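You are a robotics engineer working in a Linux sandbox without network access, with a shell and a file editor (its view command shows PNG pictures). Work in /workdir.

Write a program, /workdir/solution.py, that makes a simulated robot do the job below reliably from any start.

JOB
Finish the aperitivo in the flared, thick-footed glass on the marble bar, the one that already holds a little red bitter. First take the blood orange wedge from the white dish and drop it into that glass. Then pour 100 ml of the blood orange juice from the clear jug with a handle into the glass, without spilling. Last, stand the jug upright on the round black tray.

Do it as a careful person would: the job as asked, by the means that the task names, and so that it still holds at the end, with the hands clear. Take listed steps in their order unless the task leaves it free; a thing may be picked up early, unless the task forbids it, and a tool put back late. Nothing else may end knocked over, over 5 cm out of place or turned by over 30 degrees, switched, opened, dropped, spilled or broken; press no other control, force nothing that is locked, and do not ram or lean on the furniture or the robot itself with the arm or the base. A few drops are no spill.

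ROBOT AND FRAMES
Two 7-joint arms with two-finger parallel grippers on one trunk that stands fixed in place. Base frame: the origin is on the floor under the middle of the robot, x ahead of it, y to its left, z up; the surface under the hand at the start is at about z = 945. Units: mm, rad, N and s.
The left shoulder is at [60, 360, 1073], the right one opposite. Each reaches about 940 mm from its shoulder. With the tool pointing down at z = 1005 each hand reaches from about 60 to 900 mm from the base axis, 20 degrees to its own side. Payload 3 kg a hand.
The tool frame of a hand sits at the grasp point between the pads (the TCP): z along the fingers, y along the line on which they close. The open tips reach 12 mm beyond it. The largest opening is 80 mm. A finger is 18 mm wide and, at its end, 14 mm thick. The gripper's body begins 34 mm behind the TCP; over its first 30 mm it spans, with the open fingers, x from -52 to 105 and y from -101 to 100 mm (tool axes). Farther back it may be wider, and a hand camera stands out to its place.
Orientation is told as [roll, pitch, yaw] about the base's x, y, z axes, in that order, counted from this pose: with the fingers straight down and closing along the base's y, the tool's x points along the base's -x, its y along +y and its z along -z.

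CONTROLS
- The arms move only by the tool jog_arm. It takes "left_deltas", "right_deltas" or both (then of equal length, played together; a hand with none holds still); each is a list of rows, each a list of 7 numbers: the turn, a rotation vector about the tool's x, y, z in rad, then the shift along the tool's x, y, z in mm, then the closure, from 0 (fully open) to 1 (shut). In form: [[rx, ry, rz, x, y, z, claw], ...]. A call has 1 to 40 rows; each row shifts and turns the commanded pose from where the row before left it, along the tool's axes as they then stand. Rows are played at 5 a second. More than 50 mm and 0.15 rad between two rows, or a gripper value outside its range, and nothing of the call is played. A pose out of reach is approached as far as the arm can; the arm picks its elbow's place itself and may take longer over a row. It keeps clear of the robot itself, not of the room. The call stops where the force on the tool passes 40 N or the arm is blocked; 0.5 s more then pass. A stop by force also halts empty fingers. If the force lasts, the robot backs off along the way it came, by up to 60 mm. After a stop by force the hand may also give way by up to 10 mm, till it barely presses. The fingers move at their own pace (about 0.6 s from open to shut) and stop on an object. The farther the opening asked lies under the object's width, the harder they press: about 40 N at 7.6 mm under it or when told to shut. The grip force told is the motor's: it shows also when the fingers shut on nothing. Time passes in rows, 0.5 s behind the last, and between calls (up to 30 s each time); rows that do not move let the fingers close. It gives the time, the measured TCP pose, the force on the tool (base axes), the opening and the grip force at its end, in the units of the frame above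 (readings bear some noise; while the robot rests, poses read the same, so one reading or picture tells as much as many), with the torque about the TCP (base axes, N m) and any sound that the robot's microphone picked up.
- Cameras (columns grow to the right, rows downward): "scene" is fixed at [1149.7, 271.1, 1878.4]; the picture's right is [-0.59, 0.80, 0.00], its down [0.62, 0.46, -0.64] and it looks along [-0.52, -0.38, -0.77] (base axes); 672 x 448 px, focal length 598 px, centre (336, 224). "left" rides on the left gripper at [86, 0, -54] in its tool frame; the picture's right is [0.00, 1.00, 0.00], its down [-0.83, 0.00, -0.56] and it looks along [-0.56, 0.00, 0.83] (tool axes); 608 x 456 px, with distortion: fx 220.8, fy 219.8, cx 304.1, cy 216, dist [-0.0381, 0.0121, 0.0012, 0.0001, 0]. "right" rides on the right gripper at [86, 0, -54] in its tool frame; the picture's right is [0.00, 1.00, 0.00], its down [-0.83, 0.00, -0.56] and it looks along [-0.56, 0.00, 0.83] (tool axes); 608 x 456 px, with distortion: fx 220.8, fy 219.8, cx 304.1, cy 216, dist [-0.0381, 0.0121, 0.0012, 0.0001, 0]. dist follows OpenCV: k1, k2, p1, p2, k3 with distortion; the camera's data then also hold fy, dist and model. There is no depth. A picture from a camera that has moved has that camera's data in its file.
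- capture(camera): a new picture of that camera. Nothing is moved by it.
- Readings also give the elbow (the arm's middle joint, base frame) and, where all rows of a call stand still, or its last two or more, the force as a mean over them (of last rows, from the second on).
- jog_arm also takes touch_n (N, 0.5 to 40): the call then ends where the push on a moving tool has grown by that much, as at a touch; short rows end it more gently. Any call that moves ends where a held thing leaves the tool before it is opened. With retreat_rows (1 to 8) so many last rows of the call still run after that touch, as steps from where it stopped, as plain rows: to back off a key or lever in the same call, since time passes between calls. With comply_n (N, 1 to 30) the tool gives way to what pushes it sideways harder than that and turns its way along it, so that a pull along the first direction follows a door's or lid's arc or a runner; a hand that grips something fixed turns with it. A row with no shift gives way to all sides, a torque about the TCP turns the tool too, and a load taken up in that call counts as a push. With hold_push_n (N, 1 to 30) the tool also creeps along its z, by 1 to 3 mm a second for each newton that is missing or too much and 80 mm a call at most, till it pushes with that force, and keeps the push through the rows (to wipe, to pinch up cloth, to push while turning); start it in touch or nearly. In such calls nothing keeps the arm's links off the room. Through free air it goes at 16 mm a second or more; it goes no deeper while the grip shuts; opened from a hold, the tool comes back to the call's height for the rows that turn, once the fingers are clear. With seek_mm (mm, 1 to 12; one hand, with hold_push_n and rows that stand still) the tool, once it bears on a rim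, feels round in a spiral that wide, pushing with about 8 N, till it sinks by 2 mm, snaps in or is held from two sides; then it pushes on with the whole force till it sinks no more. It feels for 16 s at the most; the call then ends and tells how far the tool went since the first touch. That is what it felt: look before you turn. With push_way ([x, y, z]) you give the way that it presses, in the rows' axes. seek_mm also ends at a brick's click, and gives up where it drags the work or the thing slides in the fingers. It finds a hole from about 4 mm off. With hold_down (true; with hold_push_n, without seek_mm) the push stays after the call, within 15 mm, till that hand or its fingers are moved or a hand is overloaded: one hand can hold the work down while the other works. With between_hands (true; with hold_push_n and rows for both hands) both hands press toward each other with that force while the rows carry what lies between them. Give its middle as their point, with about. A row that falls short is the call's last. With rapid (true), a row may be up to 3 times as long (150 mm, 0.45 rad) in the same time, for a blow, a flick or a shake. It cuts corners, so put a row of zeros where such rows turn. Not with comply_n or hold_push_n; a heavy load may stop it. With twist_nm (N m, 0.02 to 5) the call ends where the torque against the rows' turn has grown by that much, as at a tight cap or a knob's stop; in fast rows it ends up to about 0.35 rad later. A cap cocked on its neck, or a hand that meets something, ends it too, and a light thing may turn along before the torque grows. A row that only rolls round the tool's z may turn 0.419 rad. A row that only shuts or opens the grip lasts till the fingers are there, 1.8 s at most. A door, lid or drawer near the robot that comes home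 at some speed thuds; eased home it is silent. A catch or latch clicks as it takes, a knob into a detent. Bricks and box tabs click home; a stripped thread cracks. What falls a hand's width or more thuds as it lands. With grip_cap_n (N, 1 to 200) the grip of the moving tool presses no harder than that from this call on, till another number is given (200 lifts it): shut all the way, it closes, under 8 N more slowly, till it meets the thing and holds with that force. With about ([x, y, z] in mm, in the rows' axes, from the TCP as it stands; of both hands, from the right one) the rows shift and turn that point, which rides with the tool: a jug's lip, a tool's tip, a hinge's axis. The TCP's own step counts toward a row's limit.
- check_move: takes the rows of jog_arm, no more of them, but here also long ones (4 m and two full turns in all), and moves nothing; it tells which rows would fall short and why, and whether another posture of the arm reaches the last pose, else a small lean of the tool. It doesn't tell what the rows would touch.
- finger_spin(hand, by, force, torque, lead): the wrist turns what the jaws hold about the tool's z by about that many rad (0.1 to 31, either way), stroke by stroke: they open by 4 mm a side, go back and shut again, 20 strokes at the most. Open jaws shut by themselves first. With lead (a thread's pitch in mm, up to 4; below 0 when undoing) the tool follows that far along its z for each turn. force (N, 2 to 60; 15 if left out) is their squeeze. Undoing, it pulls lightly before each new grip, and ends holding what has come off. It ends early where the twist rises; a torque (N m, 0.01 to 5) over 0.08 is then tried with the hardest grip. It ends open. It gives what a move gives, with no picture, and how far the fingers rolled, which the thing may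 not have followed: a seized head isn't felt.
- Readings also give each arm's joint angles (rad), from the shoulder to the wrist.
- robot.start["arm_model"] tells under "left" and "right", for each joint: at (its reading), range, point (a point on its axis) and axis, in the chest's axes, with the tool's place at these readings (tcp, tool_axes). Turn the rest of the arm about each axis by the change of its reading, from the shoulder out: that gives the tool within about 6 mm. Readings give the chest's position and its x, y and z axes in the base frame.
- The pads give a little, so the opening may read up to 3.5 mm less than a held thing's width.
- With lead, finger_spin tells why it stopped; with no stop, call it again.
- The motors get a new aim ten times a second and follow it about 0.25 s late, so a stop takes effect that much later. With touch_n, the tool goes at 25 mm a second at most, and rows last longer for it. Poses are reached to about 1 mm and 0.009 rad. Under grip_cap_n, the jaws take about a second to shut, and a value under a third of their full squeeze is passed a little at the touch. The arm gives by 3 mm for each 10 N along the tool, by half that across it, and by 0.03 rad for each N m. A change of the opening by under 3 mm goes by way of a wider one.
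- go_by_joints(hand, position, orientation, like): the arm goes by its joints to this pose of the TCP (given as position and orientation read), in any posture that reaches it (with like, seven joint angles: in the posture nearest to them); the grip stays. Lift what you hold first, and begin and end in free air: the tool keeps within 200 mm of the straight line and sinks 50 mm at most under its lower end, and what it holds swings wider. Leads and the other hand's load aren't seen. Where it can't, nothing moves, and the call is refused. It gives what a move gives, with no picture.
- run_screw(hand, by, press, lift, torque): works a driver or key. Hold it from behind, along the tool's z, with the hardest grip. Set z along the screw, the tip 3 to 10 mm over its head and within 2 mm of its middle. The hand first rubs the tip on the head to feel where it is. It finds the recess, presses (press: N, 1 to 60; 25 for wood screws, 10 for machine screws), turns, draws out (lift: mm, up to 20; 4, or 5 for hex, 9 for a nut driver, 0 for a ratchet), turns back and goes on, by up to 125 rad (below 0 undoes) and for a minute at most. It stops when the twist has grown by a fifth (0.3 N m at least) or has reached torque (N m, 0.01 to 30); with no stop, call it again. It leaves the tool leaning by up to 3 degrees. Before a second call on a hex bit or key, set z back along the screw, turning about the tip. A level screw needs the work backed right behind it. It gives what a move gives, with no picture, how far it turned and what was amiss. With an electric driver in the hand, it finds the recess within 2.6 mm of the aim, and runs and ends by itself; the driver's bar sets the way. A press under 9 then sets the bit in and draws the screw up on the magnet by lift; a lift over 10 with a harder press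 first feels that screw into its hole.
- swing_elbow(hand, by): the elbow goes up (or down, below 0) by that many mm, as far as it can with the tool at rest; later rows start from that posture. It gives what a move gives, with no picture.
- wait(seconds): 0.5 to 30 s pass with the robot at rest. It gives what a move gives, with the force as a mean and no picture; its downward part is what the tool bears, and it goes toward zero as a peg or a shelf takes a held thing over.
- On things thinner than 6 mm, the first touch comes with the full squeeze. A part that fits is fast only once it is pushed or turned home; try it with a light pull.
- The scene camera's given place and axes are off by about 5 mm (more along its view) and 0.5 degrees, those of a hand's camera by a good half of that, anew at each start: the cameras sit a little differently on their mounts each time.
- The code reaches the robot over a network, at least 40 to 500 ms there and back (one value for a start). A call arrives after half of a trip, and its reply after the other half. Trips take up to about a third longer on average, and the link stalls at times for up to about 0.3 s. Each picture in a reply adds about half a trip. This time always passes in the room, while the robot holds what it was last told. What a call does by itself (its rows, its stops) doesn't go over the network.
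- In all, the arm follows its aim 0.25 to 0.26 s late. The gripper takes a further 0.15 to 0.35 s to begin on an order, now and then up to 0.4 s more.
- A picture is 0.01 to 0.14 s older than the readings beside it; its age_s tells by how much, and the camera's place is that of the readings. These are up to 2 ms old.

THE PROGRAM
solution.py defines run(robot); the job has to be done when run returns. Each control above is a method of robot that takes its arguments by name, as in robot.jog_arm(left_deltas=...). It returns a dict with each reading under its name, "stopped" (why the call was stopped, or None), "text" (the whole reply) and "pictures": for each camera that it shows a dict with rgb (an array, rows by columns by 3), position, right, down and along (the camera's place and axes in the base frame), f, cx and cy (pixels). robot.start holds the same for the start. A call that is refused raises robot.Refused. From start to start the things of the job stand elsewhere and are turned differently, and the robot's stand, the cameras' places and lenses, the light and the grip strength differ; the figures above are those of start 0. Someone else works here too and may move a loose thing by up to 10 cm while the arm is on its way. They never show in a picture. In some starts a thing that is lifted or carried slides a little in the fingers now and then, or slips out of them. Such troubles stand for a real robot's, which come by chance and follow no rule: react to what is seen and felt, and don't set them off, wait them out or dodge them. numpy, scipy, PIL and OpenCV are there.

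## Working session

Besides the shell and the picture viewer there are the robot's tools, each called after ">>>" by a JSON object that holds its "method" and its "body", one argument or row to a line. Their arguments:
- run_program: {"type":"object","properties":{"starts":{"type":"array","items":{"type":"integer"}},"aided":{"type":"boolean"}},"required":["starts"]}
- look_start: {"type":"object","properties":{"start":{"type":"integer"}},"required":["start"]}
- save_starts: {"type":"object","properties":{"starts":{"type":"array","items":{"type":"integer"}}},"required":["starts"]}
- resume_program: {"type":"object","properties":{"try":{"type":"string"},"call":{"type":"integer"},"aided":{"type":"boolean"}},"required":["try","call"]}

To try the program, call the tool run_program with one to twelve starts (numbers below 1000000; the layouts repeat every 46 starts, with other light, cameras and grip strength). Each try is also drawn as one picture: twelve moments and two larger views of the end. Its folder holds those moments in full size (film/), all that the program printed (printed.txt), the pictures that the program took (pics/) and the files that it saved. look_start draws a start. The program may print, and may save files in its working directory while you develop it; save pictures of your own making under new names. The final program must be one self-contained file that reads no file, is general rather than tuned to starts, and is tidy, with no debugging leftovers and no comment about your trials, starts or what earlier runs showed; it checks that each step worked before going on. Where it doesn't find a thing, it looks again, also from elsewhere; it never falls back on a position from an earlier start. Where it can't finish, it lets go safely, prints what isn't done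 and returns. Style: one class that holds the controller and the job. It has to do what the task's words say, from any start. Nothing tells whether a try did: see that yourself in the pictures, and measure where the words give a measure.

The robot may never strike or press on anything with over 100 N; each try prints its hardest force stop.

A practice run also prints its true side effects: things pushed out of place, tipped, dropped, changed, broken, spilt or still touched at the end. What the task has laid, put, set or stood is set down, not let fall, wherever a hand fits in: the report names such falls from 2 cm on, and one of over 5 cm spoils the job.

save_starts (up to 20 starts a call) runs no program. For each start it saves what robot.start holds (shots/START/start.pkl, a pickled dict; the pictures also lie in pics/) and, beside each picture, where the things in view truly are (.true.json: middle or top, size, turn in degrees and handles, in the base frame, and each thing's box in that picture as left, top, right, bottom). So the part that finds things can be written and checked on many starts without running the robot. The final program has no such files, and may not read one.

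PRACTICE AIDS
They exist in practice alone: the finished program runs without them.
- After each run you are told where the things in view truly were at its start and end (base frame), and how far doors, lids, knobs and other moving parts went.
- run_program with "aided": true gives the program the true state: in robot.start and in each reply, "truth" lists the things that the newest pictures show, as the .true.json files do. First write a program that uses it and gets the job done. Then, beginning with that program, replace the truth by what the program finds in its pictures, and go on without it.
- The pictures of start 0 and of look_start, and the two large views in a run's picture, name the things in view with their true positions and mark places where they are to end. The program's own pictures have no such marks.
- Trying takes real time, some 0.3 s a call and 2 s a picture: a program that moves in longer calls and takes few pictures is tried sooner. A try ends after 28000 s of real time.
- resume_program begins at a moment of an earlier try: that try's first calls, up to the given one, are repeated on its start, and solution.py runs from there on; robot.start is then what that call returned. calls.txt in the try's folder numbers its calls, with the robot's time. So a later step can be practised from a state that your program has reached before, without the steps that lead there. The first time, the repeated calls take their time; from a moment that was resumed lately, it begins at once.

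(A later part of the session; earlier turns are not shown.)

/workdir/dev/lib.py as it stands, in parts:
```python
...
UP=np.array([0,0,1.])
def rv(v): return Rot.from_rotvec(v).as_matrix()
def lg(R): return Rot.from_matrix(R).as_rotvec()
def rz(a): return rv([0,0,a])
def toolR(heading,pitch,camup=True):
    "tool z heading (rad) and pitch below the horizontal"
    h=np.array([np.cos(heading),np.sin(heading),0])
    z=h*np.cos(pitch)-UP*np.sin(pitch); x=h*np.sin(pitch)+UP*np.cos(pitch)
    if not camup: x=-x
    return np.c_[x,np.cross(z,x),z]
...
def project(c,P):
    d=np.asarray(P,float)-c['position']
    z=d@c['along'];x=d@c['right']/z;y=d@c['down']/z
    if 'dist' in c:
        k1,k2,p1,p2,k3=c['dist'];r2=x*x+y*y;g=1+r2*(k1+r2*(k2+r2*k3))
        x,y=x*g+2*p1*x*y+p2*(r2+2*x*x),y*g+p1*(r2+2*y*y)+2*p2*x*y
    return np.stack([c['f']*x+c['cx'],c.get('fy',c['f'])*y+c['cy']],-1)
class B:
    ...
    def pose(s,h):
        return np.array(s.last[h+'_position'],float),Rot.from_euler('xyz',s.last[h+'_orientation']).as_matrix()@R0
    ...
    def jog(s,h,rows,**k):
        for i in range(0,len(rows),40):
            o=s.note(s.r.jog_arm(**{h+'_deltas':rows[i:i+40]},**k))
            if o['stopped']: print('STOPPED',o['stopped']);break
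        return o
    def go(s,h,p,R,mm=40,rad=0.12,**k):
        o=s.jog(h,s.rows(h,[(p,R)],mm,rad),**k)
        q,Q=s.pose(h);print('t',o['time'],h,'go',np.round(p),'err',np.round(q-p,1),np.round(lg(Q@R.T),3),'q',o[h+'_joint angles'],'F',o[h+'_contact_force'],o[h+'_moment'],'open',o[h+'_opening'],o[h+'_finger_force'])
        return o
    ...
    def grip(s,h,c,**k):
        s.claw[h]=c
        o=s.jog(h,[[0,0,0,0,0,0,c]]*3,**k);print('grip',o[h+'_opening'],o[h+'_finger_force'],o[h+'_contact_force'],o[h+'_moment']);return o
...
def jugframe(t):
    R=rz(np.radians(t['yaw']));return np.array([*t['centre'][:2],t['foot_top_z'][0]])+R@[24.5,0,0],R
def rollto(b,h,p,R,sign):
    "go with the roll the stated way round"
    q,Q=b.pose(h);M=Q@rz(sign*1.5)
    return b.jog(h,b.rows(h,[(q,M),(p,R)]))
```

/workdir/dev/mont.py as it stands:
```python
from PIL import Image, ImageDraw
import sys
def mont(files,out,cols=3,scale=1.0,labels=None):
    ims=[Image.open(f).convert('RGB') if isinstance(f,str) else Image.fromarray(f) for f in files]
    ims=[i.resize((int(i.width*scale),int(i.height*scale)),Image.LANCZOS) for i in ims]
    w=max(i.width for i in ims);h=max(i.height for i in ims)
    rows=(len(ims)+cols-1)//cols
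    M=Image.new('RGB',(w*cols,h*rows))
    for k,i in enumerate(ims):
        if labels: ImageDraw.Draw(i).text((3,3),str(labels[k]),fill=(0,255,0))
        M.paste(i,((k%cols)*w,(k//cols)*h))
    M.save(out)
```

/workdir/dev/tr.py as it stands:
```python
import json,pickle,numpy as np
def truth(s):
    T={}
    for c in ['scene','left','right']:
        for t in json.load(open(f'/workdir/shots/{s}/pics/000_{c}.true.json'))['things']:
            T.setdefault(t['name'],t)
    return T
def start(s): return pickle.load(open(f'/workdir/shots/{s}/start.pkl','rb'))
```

View /workdir/dev/a.png

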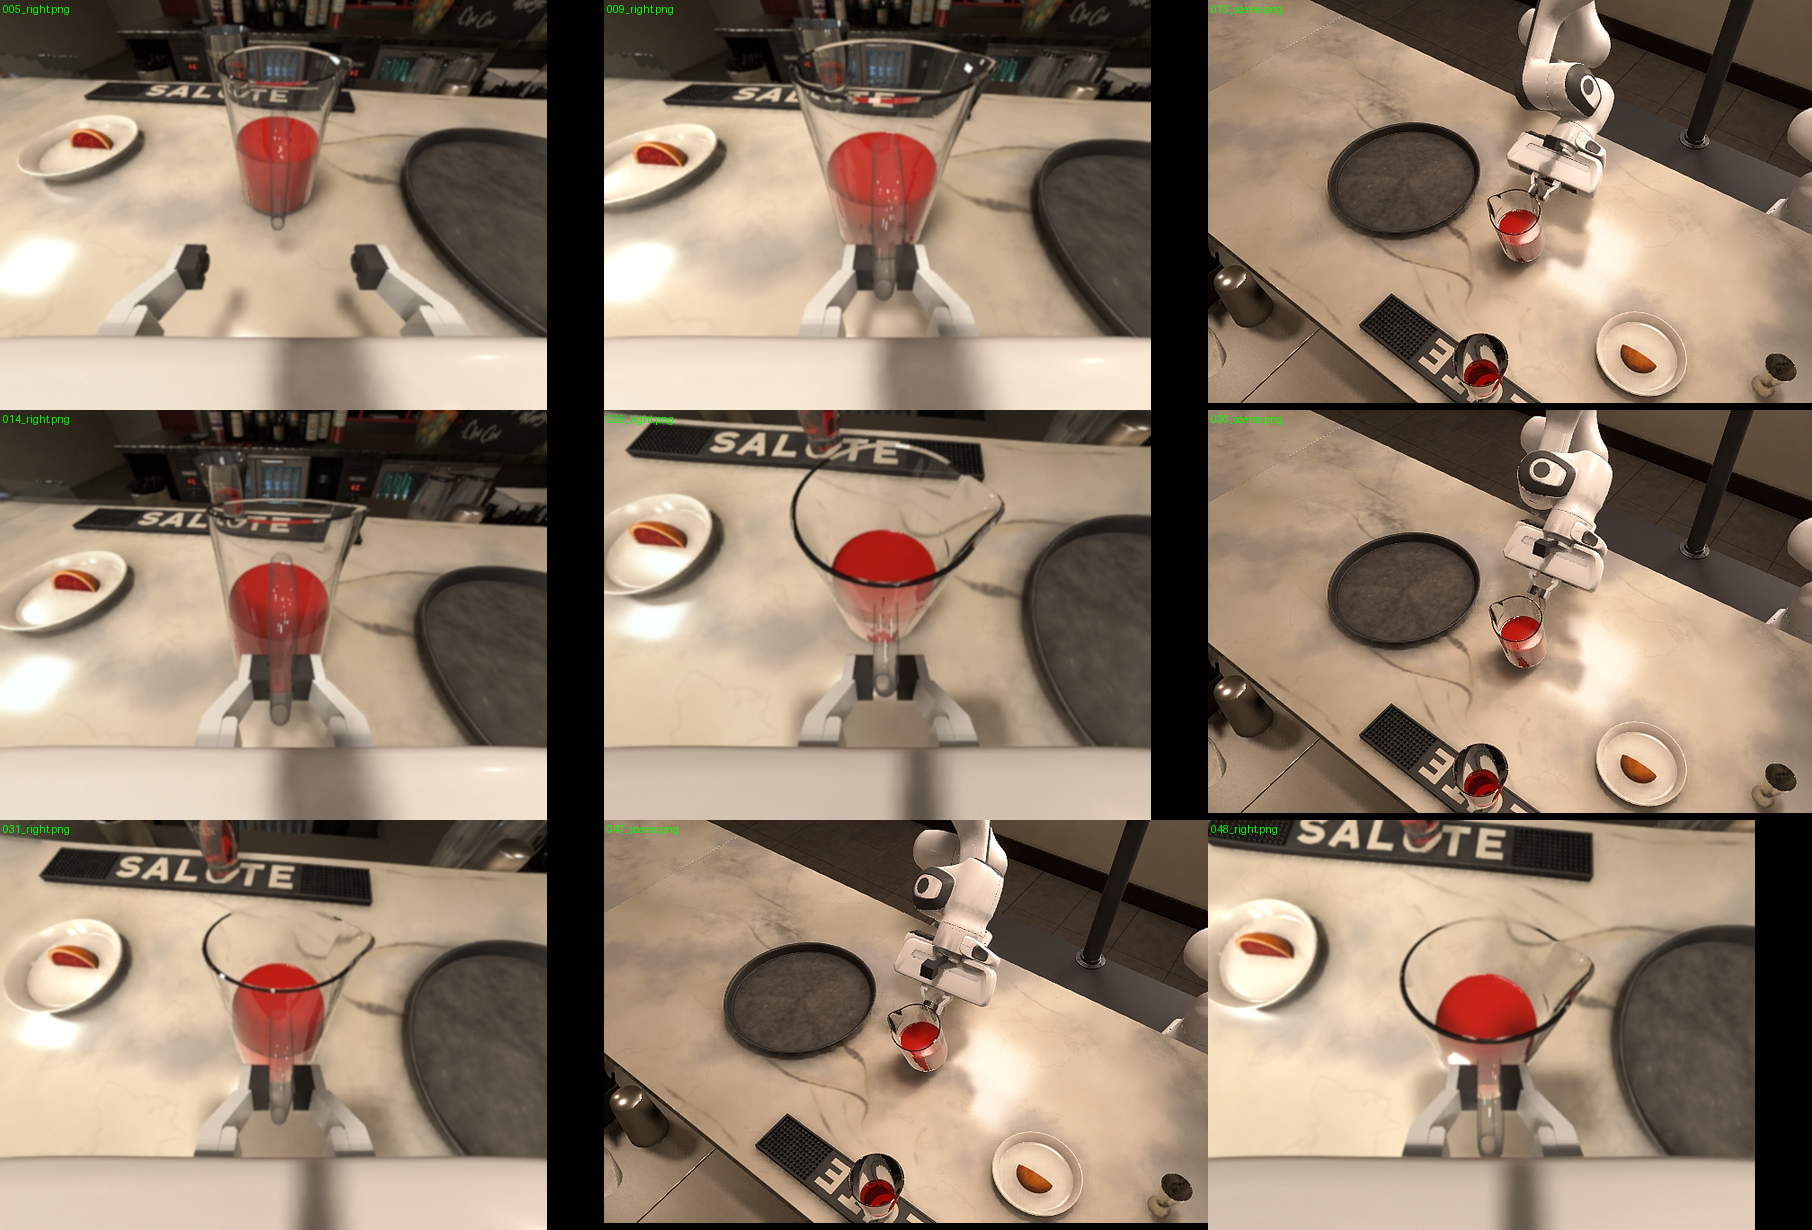

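```bash
cd /workdir/dev; cat > kin.py <<'E'
def rod(a,t):
    K=np.array([[0,-a[2],a[1]],[a[2],0,-a[0]],[-a[1],a[0],0]]);return np.eye(3)+np.sin(t)*K+(1-np.cos(t))*K@K
class Arm:
    def __init__(s,st,h):
        m=st['arm_model'][h];c=np.array(st['chest position'])
        s.at=np.array(m['at']);s.lo,s.hi=np.array(m['range']).T
        s.pt=np.array(m['point'])+c;s.ax=np.array(m['axis']);s.ax/=np.linalg.norm(s.ax,axis=1)[:,None]
        s.tcp=np.array(m['tcp'])+c;s.T=np.array(m['tool_axes']).T
    def fk(s,q):
        R=np.eye(3);t=np.zeros(3);P=[];A=[]
        for p,a,d in zip(s.pt,s.ax,q-s.at):
            P.append(R@p+t);A.append(R@a);Q=rod(a,d);t=t+R@(p-Q@p);R=R@Q
        return R@s.tcp+t,R@s.T,np.array(P),np.array(A)
    def ik(s,p,R,q,it=60,m=0.05):
        q=np.array(q,float)
        for i in range(it):
            x,X,P,A=s.fk(q);e=np.r_[(p-x)/300,lg(R@X.T)];n=np.linalg.norm(e)
            if n<1e-3: break
            J=np.vstack([np.cross(A,x-P).T/300,A.T]);e*=min(1,.4/n)
            for k in range(2):
                d=J.T@np.linalg.solve(J@J.T+2e-3*np.eye(6),e)
                bad=((q+d>s.hi-m)|(q+d<s.lo+m))
                if not bad.any() or k: break
                J=J*~bad
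            q=np.clip(q+d,s.lo+m,s.hi-m)
        return q,n*300
E
cat > reachB.py <<'E'
from lib import *
from tr import *
exec(open('kin.py').read())
st=start(0)
# max radial distance of lip for grasp B, wrist-sphere approximation
for alpha in (0,20,30,38):
  for phi in (0,20):
    best=(0,)
    for sd in np.radians(np.arange(-180,180,5)):
      for sa in (1,-1):
       for sp in (1,-1):
        worst=1e9
        for th in np.radians([50,60,70]):
            S=np.array([np.cos(sd),np.sin(sd),0]);X=np.cross(S,UP);J=rv(np.cross(UP,S)*th)
            n=rz(sp*np.radians(phi))@(-S);tan=np.cross(UP,n)
            z=J@(-UP*np.cos(np.radians(alpha))+sa*tan*np.sin(np.radians(alpha)))
            tcp=J@(n*44-UP*6-S*55)-S*15+[0,0,1090-1073]
            c=tcp-207*z
            # lip at (D,0): wrist on circle radius 88 about c
            for D in range(1000,600,-4):
                v=c+[D,0,0];a=v@z;r=np.linalg.norm(v-a*z)
                if np.hypot(a,r-88)<712: break
            worst=min(worst,D)
        best=max(best,(worst,np.degrees(sd),sa,sp))
    print(alpha,phi,best)
E
python3 reachB.py
cat > e3.py <<'E'
def run(robot):
    b=B(robot)
    p,R=b.pose('left');b.go('left',[450,400,1350],R)
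    h='right'
    def tj(tag):
        b.cap('scene',tag);t=b.truth['juice jug'];print('   JUG',tag,t['centre'],t['yaw'],t['tilt'],t.get('handles'),{k:v for k,v in t.items() if k not in('name','centre','yaw','tilt','handles','size','box')})
    t=b.truth['juice jug'];c,J=jugframe(t);hd=np.radians(t['yaw'])
    R=toolR(hd,np.radians(90),False);g=c+J@[0,43.5,140];pre=g+[0,0,50]
    b.claw[h]=.5
    b.go(h,pre,R);b.cap(h,'pre');b.go(h,g,R,mm=15,touch_n=8);b.grip(h,1);b.cap(h,'held')
    b.go(h,g+[0,0,40],R,mm=8)
    o=robot.wait(seconds=20);print('mean',o[h+'_mean force'],o[h+'_moment'])
    tj('lift');b.cap(h,'lift')
    for th in (20,40,50,0):
        b.go(h,g+[0,0,70],rv(J[:,0]*np.radians(th))@R,rad=0.04);tj('roll%d'%th);b.cap(h,'roll')
    b.go(h,g+[0,0,30],R,mm=8)
    for cap in (30,24,20,16,13,10,8):
        b.grip(h,1,grip_cap_n=cap);tj('cap%d'%cap)
    b.go(h,g,R,mm=3,touch_n=15);b.grip(h,.5,grip_cap_n=200);b.go(h,pre,R,mm=15);tj('down')
    b.go(h,pre+[0,0,100],R);b.grip(h,1);b.cap(h,'shut')
    # look at the right gripper with the left camera
    R=toolR(0,np.pi/2,False);b.go(h,[600,-50,1200],R)
    L=toolR(-np.pi/2,np.radians(55),False);b.go('left',[600,200,1290],toolR(-np.pi/2+.4,np.pi/2,False));b.go('left',[600,130,1290],toolR(-np.pi/2+.4,np.pi/2,False));b.cap('left','side')
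    R=toolR(np.pi/2,np.pi/2,False);b.go(h,[600,-20,1200],R);b.cap('left','front');b.cap('scene','front')
E
cat lib.py e3.py > ../solution.py
```

```text
0 0 (824, np.float64(175.0), 1, 1)
0 20 (832, np.float64(165.0), 1, -1)
20 0 (852, np.float64(125.00000000000001), 1, 1)
20 20 (872, np.float64(125.00000000000001), 1, -1)
30 0 (872, np.float64(115.0), 1, 1)
30 20 (892, np.float64(115.0), 1, -1)
38 0 (892, np.float64(95.0), 1, 1)
38 20 (908, np.float64(105.00000000000001), 1, -1)
```

>>> {"method": "run_program", "body": {
  "starts": [0],
  "aided": true
}}

```text
start 0: the program ran to its end; ended at 80 s after 51 calls; force stops 0; side effects: none; picture: runs/006_start0/film.png
truly, at the start (base frame, mm): blood orange wedge middle [688.0, 210.0, 966.0], turned -90.0 degrees; rocks glass middle [888.0, 21.0, 1014.0], turned -118.0 degrees; juice jug middle [596.0, -103.0, 1020.0], turned 6.0 degrees; round tray middle [603.0, -436.0, 957.0], turned 163.0 degrees
truly, at the end (base frame, mm): blood orange wedge middle [688.0, 210.0, 966.0], turned -90.0 degrees; rocks glass middle [888.0, 21.0, 1014.0], turned -118.0 degrees; juice jug middle [597.0, -65.0, 1020.0], turned 4.0 degrees; round tray middle [603.0, -436.0, 957.0], turned 163.0 degrees; garnish dish middle [671.0, 210.0, 957.0], turned -90.0 degrees; bar mat middle [892.0, 62.0, 951.0], turned -90.0 degrees; jigger middle [591.0, 410.0, 986.0], turned -90.0 degrees
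cap24 [598.0, -103.0, 1050.0] 6.0 1 [[536.0, -110.0, 1057.0]] {'foot_top_z': [974.0, 1127.0]}
grip 3.0 20.8 [0.1, -0.1, -8.5] [0.36, 0.02, 0.02]
   JUG cap20 [598.0, -102.0, 1050.0] 6.0 2 [[536.0, -109.0, 1058.0]] {'foot_top_z': [974.0, 1127.0]}
grip 3.9 18.3 [0.3, 0.9, -8.7] [0.38, -0.03, 0.0]
   JUG cap16 [598.0, -100.0, 1048.0] 6.0 4 [[535.0, -107.0, 1055.0]] {'foot_top_z': [970.0, 1127.0]}
grip 5.6 14.2 [0.0, 0.9, -8.4] [0.29, 0.01, 0.0]
   JUG cap13 [597.0, -94.0, 1044.0] 6.0 9 [[535.0, -102.0, 1051.0]] {'foot_top_z': [962.0, 1126.0]}
grip 5.8 12.8 [-0.7, -0.1, -8.7] [0.24, -0.03, 0.02]
   JUG cap10 [597.0, -93.0, 1044.0] 6.0 10 [[535.0, -101.0, 1052.0]] {'foot_top_z': [962.0, 1126.0]}
grip 7.0 9.6 [0.3, 0.2, -7.9] [0.23, 0.02, -0.03]
   JUG cap8 [596.0, -87.0, 1042.0] 6.0 14 [[534.0, -96.0, 1049.0]] {'foot_top_z': [957.0, 1126.0]}
STOPPED stopped in row 10 (right hand): the force on the tool changed by as much as was asked; the commanded pose now lies on the row's line, as far along as the tool got
t 63.7 right go [ 616.  -57. 1085.] err [ 0.2 -0.  16.4] [-0.004  0.002 -0.002] q [0.302, 0.25, 0.223, 1.669, -0.061, 1.232, 0.435] F [0.2, 0.8, -6.5] [0.18, -0.05, 0.0] open 7.1 9.1
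grip 40.1 1.0 [-0.5, 2.3, 1.0] [0.02, -0.03, -0.01]
t 66.4 right go [ 616.  -57. 1135.] err [-0.5 -1.   0.3] [ 0.001 -0.005  0.007] q [0.3, 0.23, 0.223, 1.611, -0.054, 1.304, 0.421] F [0.1, 0.1, 0.2] [0.01, 0.0, -0.02] open 39.8 0.1
   JUG down [597.0, -65.0, 1020.0] 4.0 0 [[535.0, -70.0, 1027.0]] {'foot_top_z': [945.0, 1095.0]}
t 67.9 right go [ 616.  -57. 1235.] err [-0.4 -0.8 -1.2] [ 0.005  0.003 -0.002] q [0.311, 0.262, 0.227, 1.312, -0.054, 1.573, 0.428] F [-0.3, -0.5, 0.5] [0.02, 0.0, 0.02] open 39.8 0.1
grip 0.0 30.9 [-0.6, -1.5, 0.4] [0.01, 0.01, -0.03]
t 70.7 right go [ 600  -50 1200] err [ 1.  -0.1  0.3] [-0.002  0.    -0.004] q [0.325, 0.211, 0.225, 1.47, -0.049, 1.47, 0.555] F [0.6, -0.4, 1.2] [0.01, 0.04, -0.03] open 0.0 31.5
t 74.1 left go [ 600  200 1290] err [-1.   1.2  1. ] [ 0.001  0.005 -0.   ] q [0.433, 0.054, -0.154, 1.435, 0.009, 1.66, -0.89] F [0.0, 0.6, -0.9] [0.0, -0.01, -0.03] open 80.0 0.1
t 75.3 left go [ 600  130 1290] err [-0.5  1.6 -1.2] [-0.001 -0.006  0.002] q [0.487, 0.129, -0.096, 1.346, 0.012, 1.662, -0.777] F [0.5, -0.5, 0.6] [0.02, 0.0, -0.01] open 80.0 0.1
t 79.0 right go [ 600  -20 1200] err [ 0.3 -0.3  0.3] [ 0.    -0.002  0.002] q [0.253, 0.274, 0.372, 1.396, -0.099, 1.489, -0.951] F [-0.7, 0.2, -0.7] [0.05, -0.01, 0.02] open 0.0 30.9
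```

```bash
cd /workdir; cut -c1-230 runs/006_start0/printed.txt | head -20; cd dev; python3 -c "
from mont import *
import glob,numpy as np
f=sorted(glob.glob('../runs/006_start0/pics/0[0-9]*.png'))[3:]
print(len(f))
f=[f[i] for i in (1,8,-4,-3,-2,-1)]
mont(f,'a.png',3,1,[x[-13:] for x in f])"
```

```text
t 3.0 left go [ 450  400 1350] err [ 0.6 -0.6 -1.4] [0. 0. 0.] q [0.223, -0.436, -0.223, 1.78, -0.096, 1.787, -0.002] F [0.4, 0.9, -0.1] [-0.02, 0.02, -0.02] open 80.0 0.2
t 6.0 right go [ 616.  -57. 1135.] err [ 1.6 -0.4  0.2] [-0.002 -0.004  0.   ] q [0.305, 0.239, 0.218, 1.599, -0.056, 1.309, 0.428] F [0.0, 0.5, -0.2] [-0.01, -0.05, 0.05] open 39.7 0.1
t 9.7 right go [ 616.  -57. 1085.] err [-1.7  0.5 -0.8] [0.005 0.005 0.   ] q [0.304, 0.251, 0.218, 1.71, -0.052, 1.187, 0.429] F [-0.6, 0.0, 0.0] [-0.04, -0.02, 0.02] open 39.7 0.1
grip 2.9 40.0 [-1.0, -0.1, 1.0] [-0.47, -0.07, -0.04]
t 13.6 right go [ 616.  -57. 1125.] err [-0.1  0.7  0.3] [0.016 0.004 0.   ] q [0.3, 0.236, 0.22, 1.627, -0.037, 1.281, 0.421] F [0.9, 0.3, -8.6] [0.4, 0.03, 0.02] open 2.9 40.1
mean [-0.06, 0.01, -8.38] [0.34, 0.01, -0.01]
   JUG lift [598.0, -102.0, 1060.0] 6.0 2 [[536.0, -108.0, 1067.0]] {'foot_top_z': [983.0, 1137.0]}
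t 37.2 right go [ 616.  -57. 1155.] err [-0.  -0.5  0.4] [-0.01   0.001  0.005] q [0.199, 0.161, 0.23, 1.696, 0.307, 1.199, 0.215] F [-0.4, -0.5, -8.9] [0.14, -0.05, 0.01] open 2.9 40.2
   JUG roll20 [596.0, -80.0, 1080.0] 6.0 21 [[534.0, -89.0, 1086.0]] {'foot_top_z': [993.0, 1166.0]}
t 40.3 right go [ 616.  -57. 1155.] err [ 0.6  0.2 -0.6] [-0.001 -0.002 -0.002] q [0.113, 0.127, 0.234, 1.812, 0.723, 1.131, -0.056] F [0.8, 1.3, -7.7] [-0.18, -0.02, 0.0] open 2.9 40.0
   JUG roll40 [594.0, -51.0, 1076.0] 6.0 41 [[532.0, -63.0, 1082.0]] {'foot_top_z': [989.0, 1164.0]}
t 42.6 right go [ 616.  -57. 1155.] err [-0.7 -0.2 -0.2] [ 0.006 -0.002 -0.001] q [0.075, 0.126, 0.234, 1.855, 0.932, 1.154, -0.199] F [-0.3, -0.5, -8.7] [-0.26, -0.07, -0.04] open 2.9 39.8
   JUG roll50 [591.0, -38.0, 1079.0] 6.0 51 [[529.0, -50.0, 1084.0]] {'foot_top_z': [996.0, 1163.0]}
t 48.4 right go [ 616.  -57. 1155.] err [ 0.7  0.1 -0.3] [0.007 0.005 0.   ] q [0.298, 0.236, 0.225, 1.552, -0.045, 1.36, 0.424] F [0.7, -0.2, -8.7] [0.35, 0.04, -0.01] open 2.9 39.7
   JUG roll0 [598.0, -103.0, 1090.0] 6.0 1 [[536.0, -110.0, 1097.0]] {'foot_top_z': [1014.0, 1166.0]}
t 50.5 right go [ 616.  -57. 1115.] err [-1.   0.4  0.7] [-0.009 -0.003  0.   ] q [0.304, 0.241, 0.223, 1.644, -0.065, 1.265, 0.436] F [0.8, 0.0, -8.6] [0.35, 0.05, 0.01] open 2.9 40.1
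grip 2.9 39.7 [0.2, 0.1, -7.7] [0.34, 0.03, 0.0]
   JUG cap30 [598.0, -103.0, 1051.0] 6.0 1 [[535.0, -110.0, 1058.0]] {'foot_top_z': [975.0, 1127.0]}
grip 2.9 23.5 [-0.2, 0.1, -8.5] [0.34, 0.03, -0.01]
   JUG cap24 [598.0, -103.0, 1050.0] 6.0 1 [[536.0, -110.0, 1057.0]] {'foot_top_z': [974.0, 1127.0]}
24
```

View /workdir/dev/a.png

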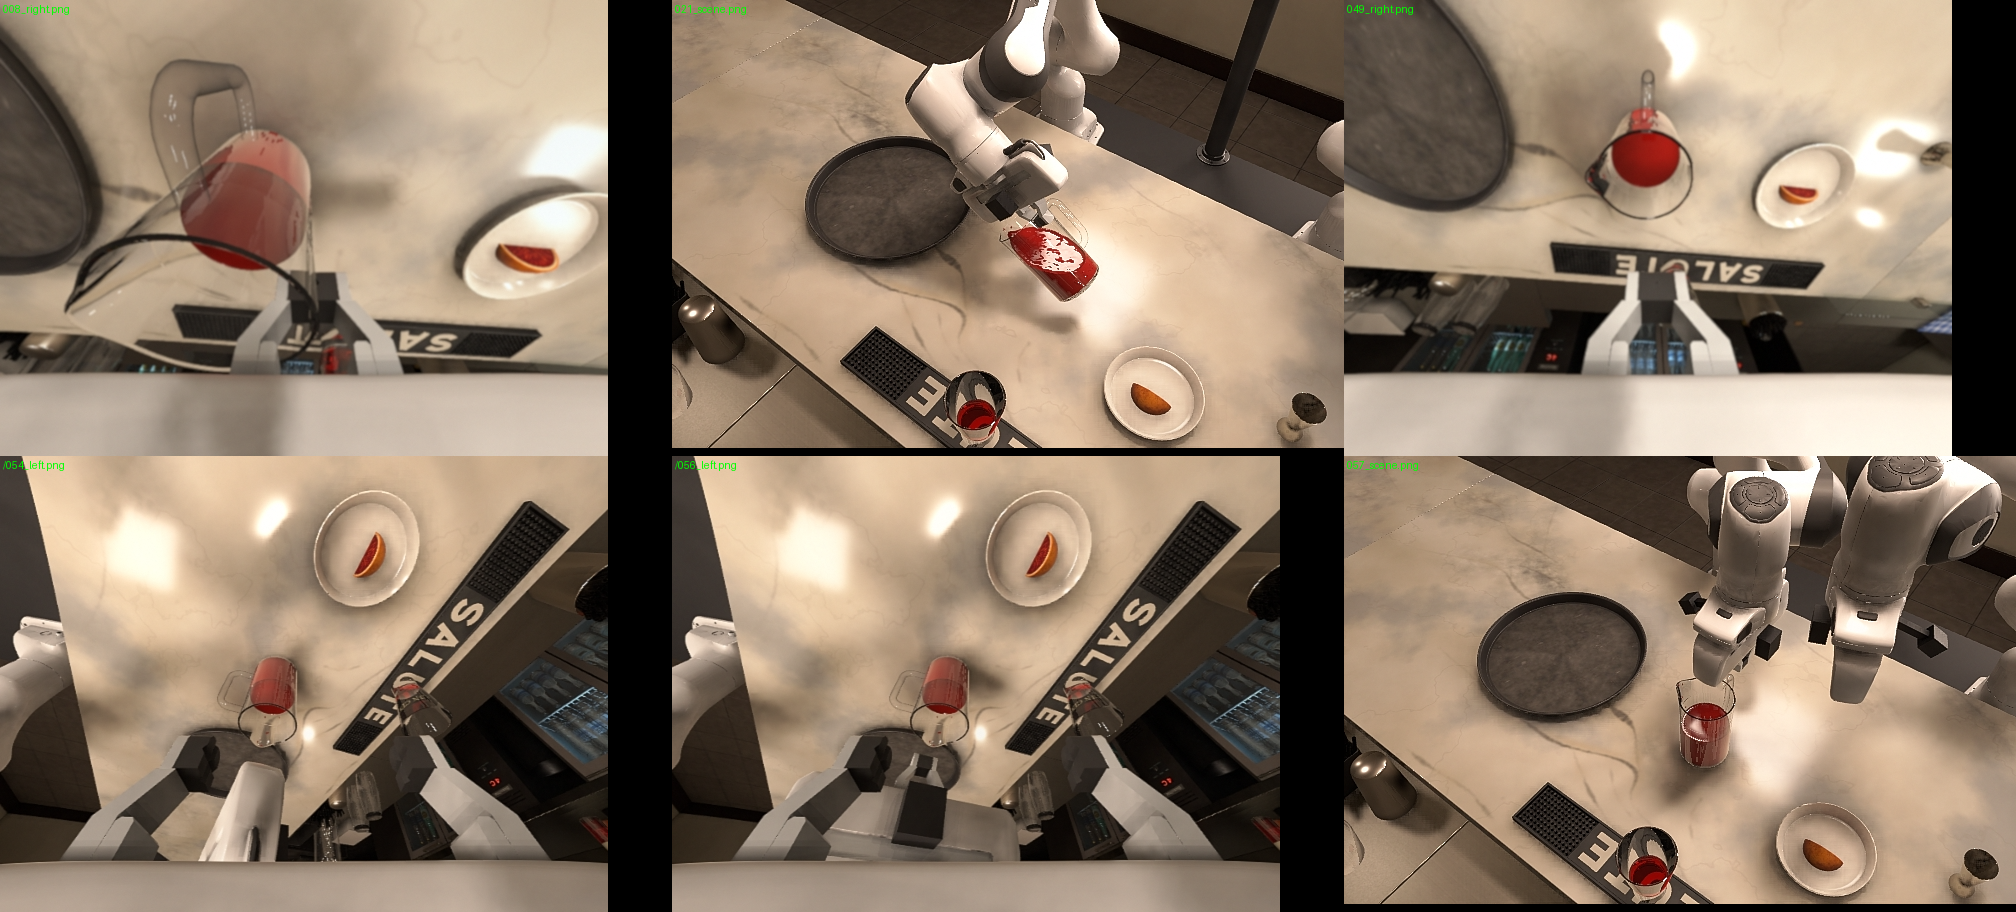

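```bash
cd /workdir/dev; cat > e4.py <<'E'
def run(robot):
    b=B(robot)
    p,R=b.pose('left');b.go('left',[450,400,1350],R)
    h='right';first=True
    def tj(tag):
        b.cap('scene',tag);t=b.truth['juice jug'];print('   JUG',tag,t['centre'],t['yaw'],t['tilt'],t.get('handles'),t['foot_top_z'])
    for (r,z,pt) in [(54,122,0),(54,117,0),(54,119,-8)]:
        print('==== grasp',r,z,pt)
        t=b.truth['juice jug'];c,J=jugframe(t);hd=np.radians(t['yaw'])
        R=toolR(hd,np.radians(pt));g=c+J@[-r,0,z];pre=g-R[:,2]*70
        b.claw[h]=.6
        if first: rollto(b,h,pre+[0,0,40],R,-1);first=False
        b.go(h,pre,R);b.go(h,g-R[:,2]*20,R,mm=15);b.go(h,g,R,mm=2,touch_n=2.5);tj('touch');b.grip(h,1);b.cap(h,'held');tj('held')
        g,_=b.pose(h);t=b.truth['juice jug'];c,J=jugframe(t);print('  tcp in jug',J.T@(g-c))
        b.go(h,g+[0,0,40],R,mm=8)
        tj('lift');b.cap(h,'lift')
        if b.truth['juice jug']['tilt']<10:
            for th in (20,35,48,0):
                b.go(h,g+[0,0,70],rv(J[:,0]*np.radians(th))@R,rad=0.04);tj('roll%d'%th)
                if th==48: b.cap(h,'roll');robot.wait(seconds=5);tj('later')
        b.go(h,g+[0,0,15],R,mm=8);b.go(h,g,R,mm=3,touch_n=15);b.grip(h,.6);b.go(h,pre,R,mm=15);tj('down')
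E
cat lib.py e4.py > ../solution.py
python3 - <<'E'
from geo1 import *
ims=[]
def ortho(c,t):
    o,J=jugframe(t);r,z=np.meshgrid(np.arange(-110,-30,.2),np.arange(160,10,-.2))
    uv=project(c,o+np.stack([r,0*r,z],-1)@J.T).astype(np.float32)
    im=cv2.remap(c['rgb'],uv[...,0],uv[...,1],cv2.INTER_CUBIC)
    im=np.clip((im.astype(float)-np.median(im))*2.5+128,0,255).astype(np.uint8)
    for x in range(0,400,50):
        for y in range(0,750,50): cv2.circle(im,(x,y),2,(0,255,0),-1)
    return im
for f in ['c08_right','c09_right']:
    d=pickle.load(open(f'../runs/004_start0/{f}.pkl','rb'));ims.append(ortho(d['pic'],d['truth']['juice jug']))
for s,c in [(5,'scene'),(1,'left')]: ims.append(ortho(start(s)['pictures'][c],truth(s)['juice jug']))
mont(ims,'a.png',4)
E
```

```text
(no output)
```

>>> {"method": "run_program", "body": {
  "starts": [0],
  "aided": true
}}

```text
start 0: the program ran to its end; ended at 98 s after 69 calls; force stops 0; side effects: spilled 6 ml or g; juice jug is still touched; something was spilt; picture: runs/007_start0/film.png
truly, at the start (base frame, mm): blood orange wedge middle [688.0, 210.0, 966.0], turned -90.0 degrees; rocks glass middle [888.0, 21.0, 1014.0], turned -118.0 degrees; juice jug middle [596.0, -103.0, 1020.0], turned 6.0 degrees; round tray middle [603.0, -436.0, 957.0], turned 163.0 degrees
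truly, at the end (base frame, mm): blood orange wedge middle [688.0, 210.0, 966.0], turned -90.0 degrees; rocks glass middle [888.0, 21.0, 1014.0], turned -118.0 degrees; juice jug middle [547.0, -159.0, 1020.0], turned -30.0 degrees; round tray middle [603.0, -436.0, 957.0], turned 163.0 degrees; garnish dish middle [671.0, 210.0, 957.0], turned -90.0 degrees; jigger middle [591.0, 410.0, 986.0], turned -90.0 degrees; bar mat middle [892.0, 62.0, 951.0], turned -90.0 degrees
, 1027.0]] [945.0, 1095.0]
grip 11.5 40.1 [-0.1, -0.5, 0.3] [-0.05, -0.02, 0.0]
   JUG held [600.0, -105.0, 1020.0] 7.0 0 [[538.0, -113.0, 1027.0]] [945.0, 1095.0]
  tcp in jug [-6.15862974e+01 -8.09204602e-02  1.18900000e+02]
t 71.3 right go [ 563. -110. 1104.] err [-0.8 -0.4 -1.3] [ 0.002  0.    -0.005] q [0.044, -0.154, 0.541, 2.567, -2.613, 1.047, -0.262] F [0.3, 0.6, -8.1] [-0.05, 0.45, 0.03] open 11.5 40.0
   JUG lift [598.0, -105.0, 1058.0] 7.0 2 [[536.0, -113.0, 1067.0]] [981.0, 1135.0]
t 74.2 right go [ 563. -110. 1134.] err [1.3 0.  0.3] [-0.008 -0.001  0.003] q [0.075, -0.213, 0.508, 2.532, -2.538, 0.969, 0.016] F [-0.9, 0.0, -8.8] [-0.26, 0.41, -0.02] open 11.5 40.3
   JUG roll20 [598.0, -90.0, 1093.0] 8.0 20 [[536.0, -101.0, 1101.0]] [1004.0, 1181.0]
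t 76.5 right go [ 563. -110. 1134.] err [-0.5 -0.4  0.3] [ 0.003  0.004 -0.003] q [0.105, -0.215, 0.49, 2.529, -2.468, 0.969, 0.239] F [-0.1, 0.1, -8.5] [-0.32, 0.39, -0.02] open 11.6 39.8
   JUG roll35 [595.0, -82.0, 1097.0] 7.0 34 [[534.0, -93.0, 1105.0]] [1005.0, 1188.0]
STOPPED stopped in row 6 (right hand): the held thing left the tool; the commanded pose is now the measured one
t 79.2 right go [ 563. -110. 1134.] err [-0.7 -0.8 -3.5] [0.002 0.011 0.002] q [0.126, -0.208, 0.473, 2.524, -2.428, 0.956, 0.435] F [1.0, -0.7, -8.1] [0.09, 0.08, -0.05] open 0.1 31.1
   JUG roll48 [566.0, -125.0, 1062.0] -47.0 41 [[535.0, -95.0, 1108.0]] [954.0, 1171.0]
   JUG later [566.0, -125.0, 1062.0] -47.0 41 [[535.0, -95.0, 1108.0]] [954.0, 1171.0]
t 90.6 right go [ 563. -110. 1134.] err [ 1.5 -0.5  0.2] [ 0.009  0.003 -0.005] q [0.051, -0.222, 0.515, 2.538, -2.602, 0.949, -0.271] F [0.2, -0.7, -7.9] [0.49, 0.15, -0.02] open 0.1 31.0
   JUG roll0 [574.0, -154.0, 1085.0] -53.0 14 [[539.0, -106.0, 1107.0]] [993.0, 1178.0]
t 92.9 right go [ 563. -110. 1079.] err [0.3 0.1 1.4] [-0.002 -0.001  0.005] q [0.052, -0.093, 0.536, 2.581, -2.642, 1.119, -0.251] F [-0.5, 0.4, -4.2] [0.17, 0.01, -0.05] open 0.1 31.2
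t 94.7 right go [ 563. -110. 1064.] err [-0.6 -0.5 -0.4] [-0.009 -0.006  0.003] q [0.054, -0.047, 0.541, 2.594, -2.653, 1.178, -0.253] F [-0.6, 0.2, -2.2] [0.02, -0.02, -0.07] open 0.1 31.1
grip 32.0 0.0 [0.8, -0.3, -5.5] [0.19, 0.0, 0.02]
t 98.1 right go [ 501. -119. 1054.] err [-0.7 -0.3  0.7] [-0.006 -0.001 -0.002] q [0.117, -0.195, 0.581, 2.765, -2.538, 1.199, -0.213] F [1.5, -0.6, -0.3] [-0.04, -0.01, 0.03] open 32.4 0.6
   JUG down [547.0, -159.0, 1020.0] -30.0 0 [[493.0, -128.0, 1027.0]] [945.0, 1095.0]
```

View /workdir/dev/a.png

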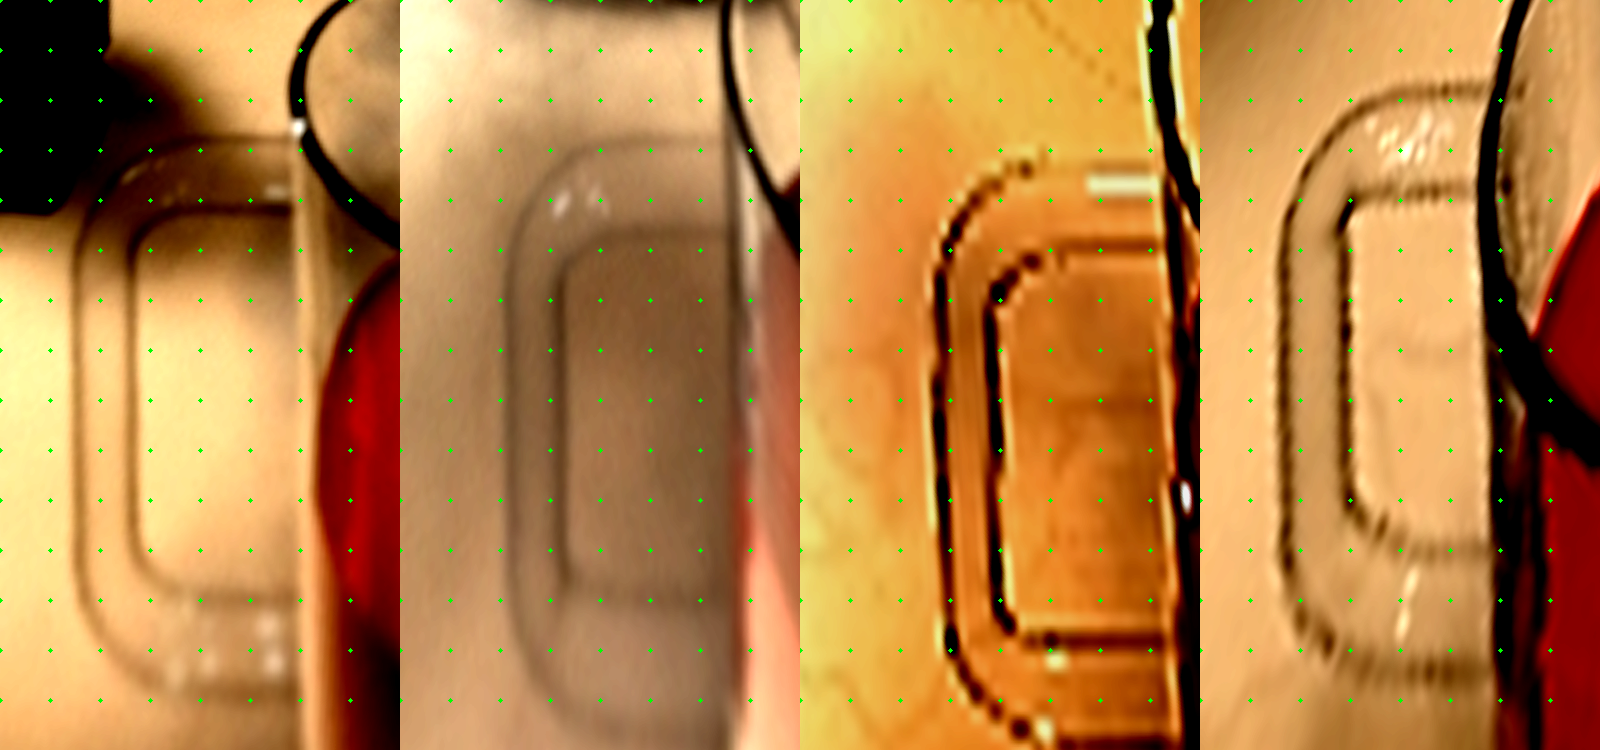

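```bash
cd /workdir; sed -e 's/ q \[[^]]*\]//' runs/007_start0/printed.txt | cut -c1-150 | head -48
```

```text
t 2.2 left go [ 450  400 1350] err [-0.1  0.4 -1.5] [-0.002  0.    -0.002] F [0.3, 0.7, -0.1] [0.0, 0.02, -0.02] open 80.0 0.2
==== grasp 54 122 0
t 10.3 right go [ 497. -113. 1067.] err [ 0.5  0.2 -0.7] [0.001 0.001 0.001] F [0.6, -0.3, -0.3] [-0.01, 0.02, 0.03] open 31.3 0.1
t 11.8 right go [ 547. -108. 1067.] err [ 0.7 -0.9  0.1] [ 0.     0.002 -0.003] F [-0.2, -0.4, 0.1] [0.03, 0.0, 0.03] open 31.3 0.1
STOPPED stopped in row 10 (right hand): the force on the tool changed by as much as was asked; the commanded pose now lies on the row's line, as far a
t 14.4 right go [ 567. -106. 1067.] err [-4.3 -0.   0.5] [ 0.     0.004 -0.002] F [-0.1, 0.0, -0.3] [-0.01, -0.03, 0.0] open 31.3 0.1
   JUG touch [597.0, -103.0, 1020.0] 6.0 0 [[535.0, -109.0, 1027.0]] [945.0, 1095.0]
grip 11.7 40.1 [-0.9, -1.7, -0.3] [-0.04, -0.04, -0.02]
   JUG held [597.0, -103.0, 1020.0] 6.0 0 [[535.0, -109.0, 1027.0]] [945.0, 1095.0]
  tcp in jug [-59.67411596   0.17766958 122.7       ]
t 18.4 right go [ 562. -106. 1108.] err [-0.4  0.4  0.1] [ 0.004 -0.    -0.   ] F [0.3, 0.0, -9.1] [-0.06, 0.43, 0.03] open 11.7 40.0
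   JUG lift [596.0, -102.0, 1059.0] 6.0 2 [[534.0, -109.0, 1068.0]] [982.0, 1136.0]
t 21.4 right go [ 562. -106. 1138.] err [ 0.3  0.  -1.2] [-0.009 -0.004  0.006] F [0.6, -0.2, -8.0] [-0.2, 0.39, 0.01] open 11.7 40.6
   JUG roll20 [595.0, -87.0, 1091.0] 7.0 20 [[533.0, -97.0, 1099.0]] [1003.0, 1179.0]
t 23.7 right go [ 562. -106. 1138.] err [-0.2  0.1  0.9] [ 0.002  0.002 -0.005] F [0.1, -0.3, -8.6] [-0.34, 0.43, 0.01] open 11.7 40.0
   JUG roll35 [593.0, -76.0, 1099.0] 7.0 35 [[531.0, -87.0, 1106.0]] [1008.0, 1189.0]
t 25.8 right go [ 562. -106. 1138.] err [ 0.   0.3 -0.2] [ 0.007 -0.005  0.001] F [0.1, 1.1, -7.5] [-0.43, 0.42, 0.01] open 11.8 40.2
   JUG roll48 [592.0, -67.0, 1105.0] 7.0 48 [[531.0, -80.0, 1111.0]] [1018.0, 1191.0]
   JUG later [592.0, -67.0, 1105.0] 7.0 48 [[531.0, -81.0, 1111.0]] [1018.0, 1191.0]
t 37.2 right go [ 562. -106. 1138.] err [-0.4 -0.3 -0.3] [ 0.002 -0.001 -0.003] F [-0.5, -0.3, -7.2] [-0.03, 0.44, -0.01] open 11.7 39.9
   JUG roll0 [595.0, -104.0, 1089.0] 6.0 2 [[533.0, -110.0, 1098.0]] [1011.0, 1166.0]
t 39.7 right go [ 562. -106. 1083.] err [ 0.   0.  -0.2] [-0.007  0.005 -0.001] F [0.0, -0.6, -7.8] [-0.03, 0.41, 0.0] open 11.7 39.8
t 41.3 right go [ 562. -106. 1068.] err [-0.1 -0.2  1.8] [ 0.007 -0.012  0.007] F [-2.1, -1.4, -2.0] [0.05, 0.06, 0.01] open 11.7 40.5
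grip 31.9 0.1 [0.6, -0.3, 0.4] [-0.01, -0.01, 0.04]
t 45.5 right go [ 497. -113. 1067.] err [0.9 0.6 0.1] [-0.     0.018 -0.004] F [-0.1, -0.1, -0.5] [-0.03, -0.04, 0.01] open 31.9 0.1
   JUG down [596.0, -107.0, 1020.0] 9.0 0 [[534.0, -117.0, 1027.0]] [945.0, 1095.0]
==== grasp 54 117 0
t 46.6 right go [ 498. -123. 1062.] err [ 0.7 -0.1  0.1] [-0.003 -0.005 -0.001] F [0.8, -0.5, 0.5] [0.0, -0.01, 0.03] open 31.9 0.1
t 48.0 right go [ 547. -115. 1062.] err [-0.6 -0.5  0.1] [ 0.002  0.    -0.002] F [0.0, 0.5, 0.4] [0.02, -0.01, 0.0] open 31.9 0.1
STOPPED stopped in row 10 (right hand): the force on the tool changed by as much as was asked; the commanded pose now lies on the row's line, as far a
t 50.8 right go [ 567. -112. 1062.] err [-4.4  0.1 -0.2] [ 0.002  0.001 -0.002] F [-0.2, 0.5, 0.8] [-0.03, -0.03, -0.02] open 31.9 0.0
   JUG touch [597.0, -107.0, 1020.0] 10.0 0 [[535.0, -117.0, 1027.0]] [945.0, 1095.0]
grip 0.1 31.2 [-1.4, -0.4, -3.0] [-0.03, 0.04, 0.03]
   JUG held [598.0, -106.0, 1021.0] 8.0 0 [[536.0, -115.0, 1029.0]] [945.0, 1096.0]
  tcp in jug [-60.82999303  -0.54918686 115.8       ]
t 54.8 right go [ 562. -112. 1101.] err [ 0.5 -0.3 -1.2] [-0.     0.011 -0.   ] F [0.8, 0.0, -8.7] [0.0, 0.25, 0.0] open 0.1 31.5
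   JUG lift [589.0, -107.0, 1049.0] 8.0 24 [[535.0, -115.0, 1081.0]] [951.0, 1146.0]
t 56.5 right go [ 562. -112. 1076.] err [-1.3 -0.3  3.1] [ 0.003 -0.009  0.008] F [-3.3, 0.3, 1.8] [-0.05, 0.07, 0.03] open 0.1 31.3
t 58.6 right go [ 562. -112. 1061.] err [ 0.2 -0.1 -0.8] [-0.003 -0.005 -0.001] F [-3.5, -2.5, 1.5] [0.02, -0.05, 0.05] open 0.1 31.2
grip 32.2 0.0 [0.8, -0.1, 0.2] [-0.03, 0.02, -0.01]
t 61.9 right go [ 498. -123. 1062.] err [-0.2 -0.   0.7] [-0.     0.004 -0.   ] F [-0.1, 0.3, -0.4] [0.03, 0.02, -0.02] open 32.2 0.0
   JUG down [599.0, -105.0, 1020.0] 8.0 0 [[537.0, -114.0, 1027.0]] [945.0, 1095.0]
==== grasp 54 119 -8
t 63.3 right go [ 501. -119. 1054.] err [-0.   0.4 -0.6] [-0.002 -0.001  0.005] F [-0.2, 0.6, 0.1] [0.0, -0.02, 0.02] open 32.2 0.0
t 64.7 right go [ 550. -112. 1061.] err [-0.7 -1.  -0.9] [0.005 0.003 0.002] F [-0.6, 0.0, -0.3] [0.04, -0.02, -0.03] open 32.2 0.0
STOPPED stopped in row 9 (right hand): the force on the tool changed by as much as was asked; the commanded pose now lies on the row's line, as far al
t 67.2 right go [ 570. -109. 1064.] err [-6.4 -0.4  0. ] [-0.002 -0.001  0.002] F [-0.4, 0.3, -0.4] [-0.01, -0.03, -0.02] open 32.2 0.0
   JUG touch [600.0, -105.0, 1020.0] 7.0 0 [[538.0, -113.0, 1027.0]] [945.0, 1095.0]
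```

```bash
cd /workdir/dev; cat > e5.py <<'E'
def run(robot):
    b=B(robot)
    o=b.jog('left',[[0,0,0,0,0,0,1]]*3);o=b.jog('right',[[0,0,0,0,0,0,1]]*3);o=robot.wait(seconds=1)
    print('GRIP',o['left_finger_force'],o['right_finger_force'])
E
cat lib.py e5.py > ../solution.py
```

```text
(no output)
```

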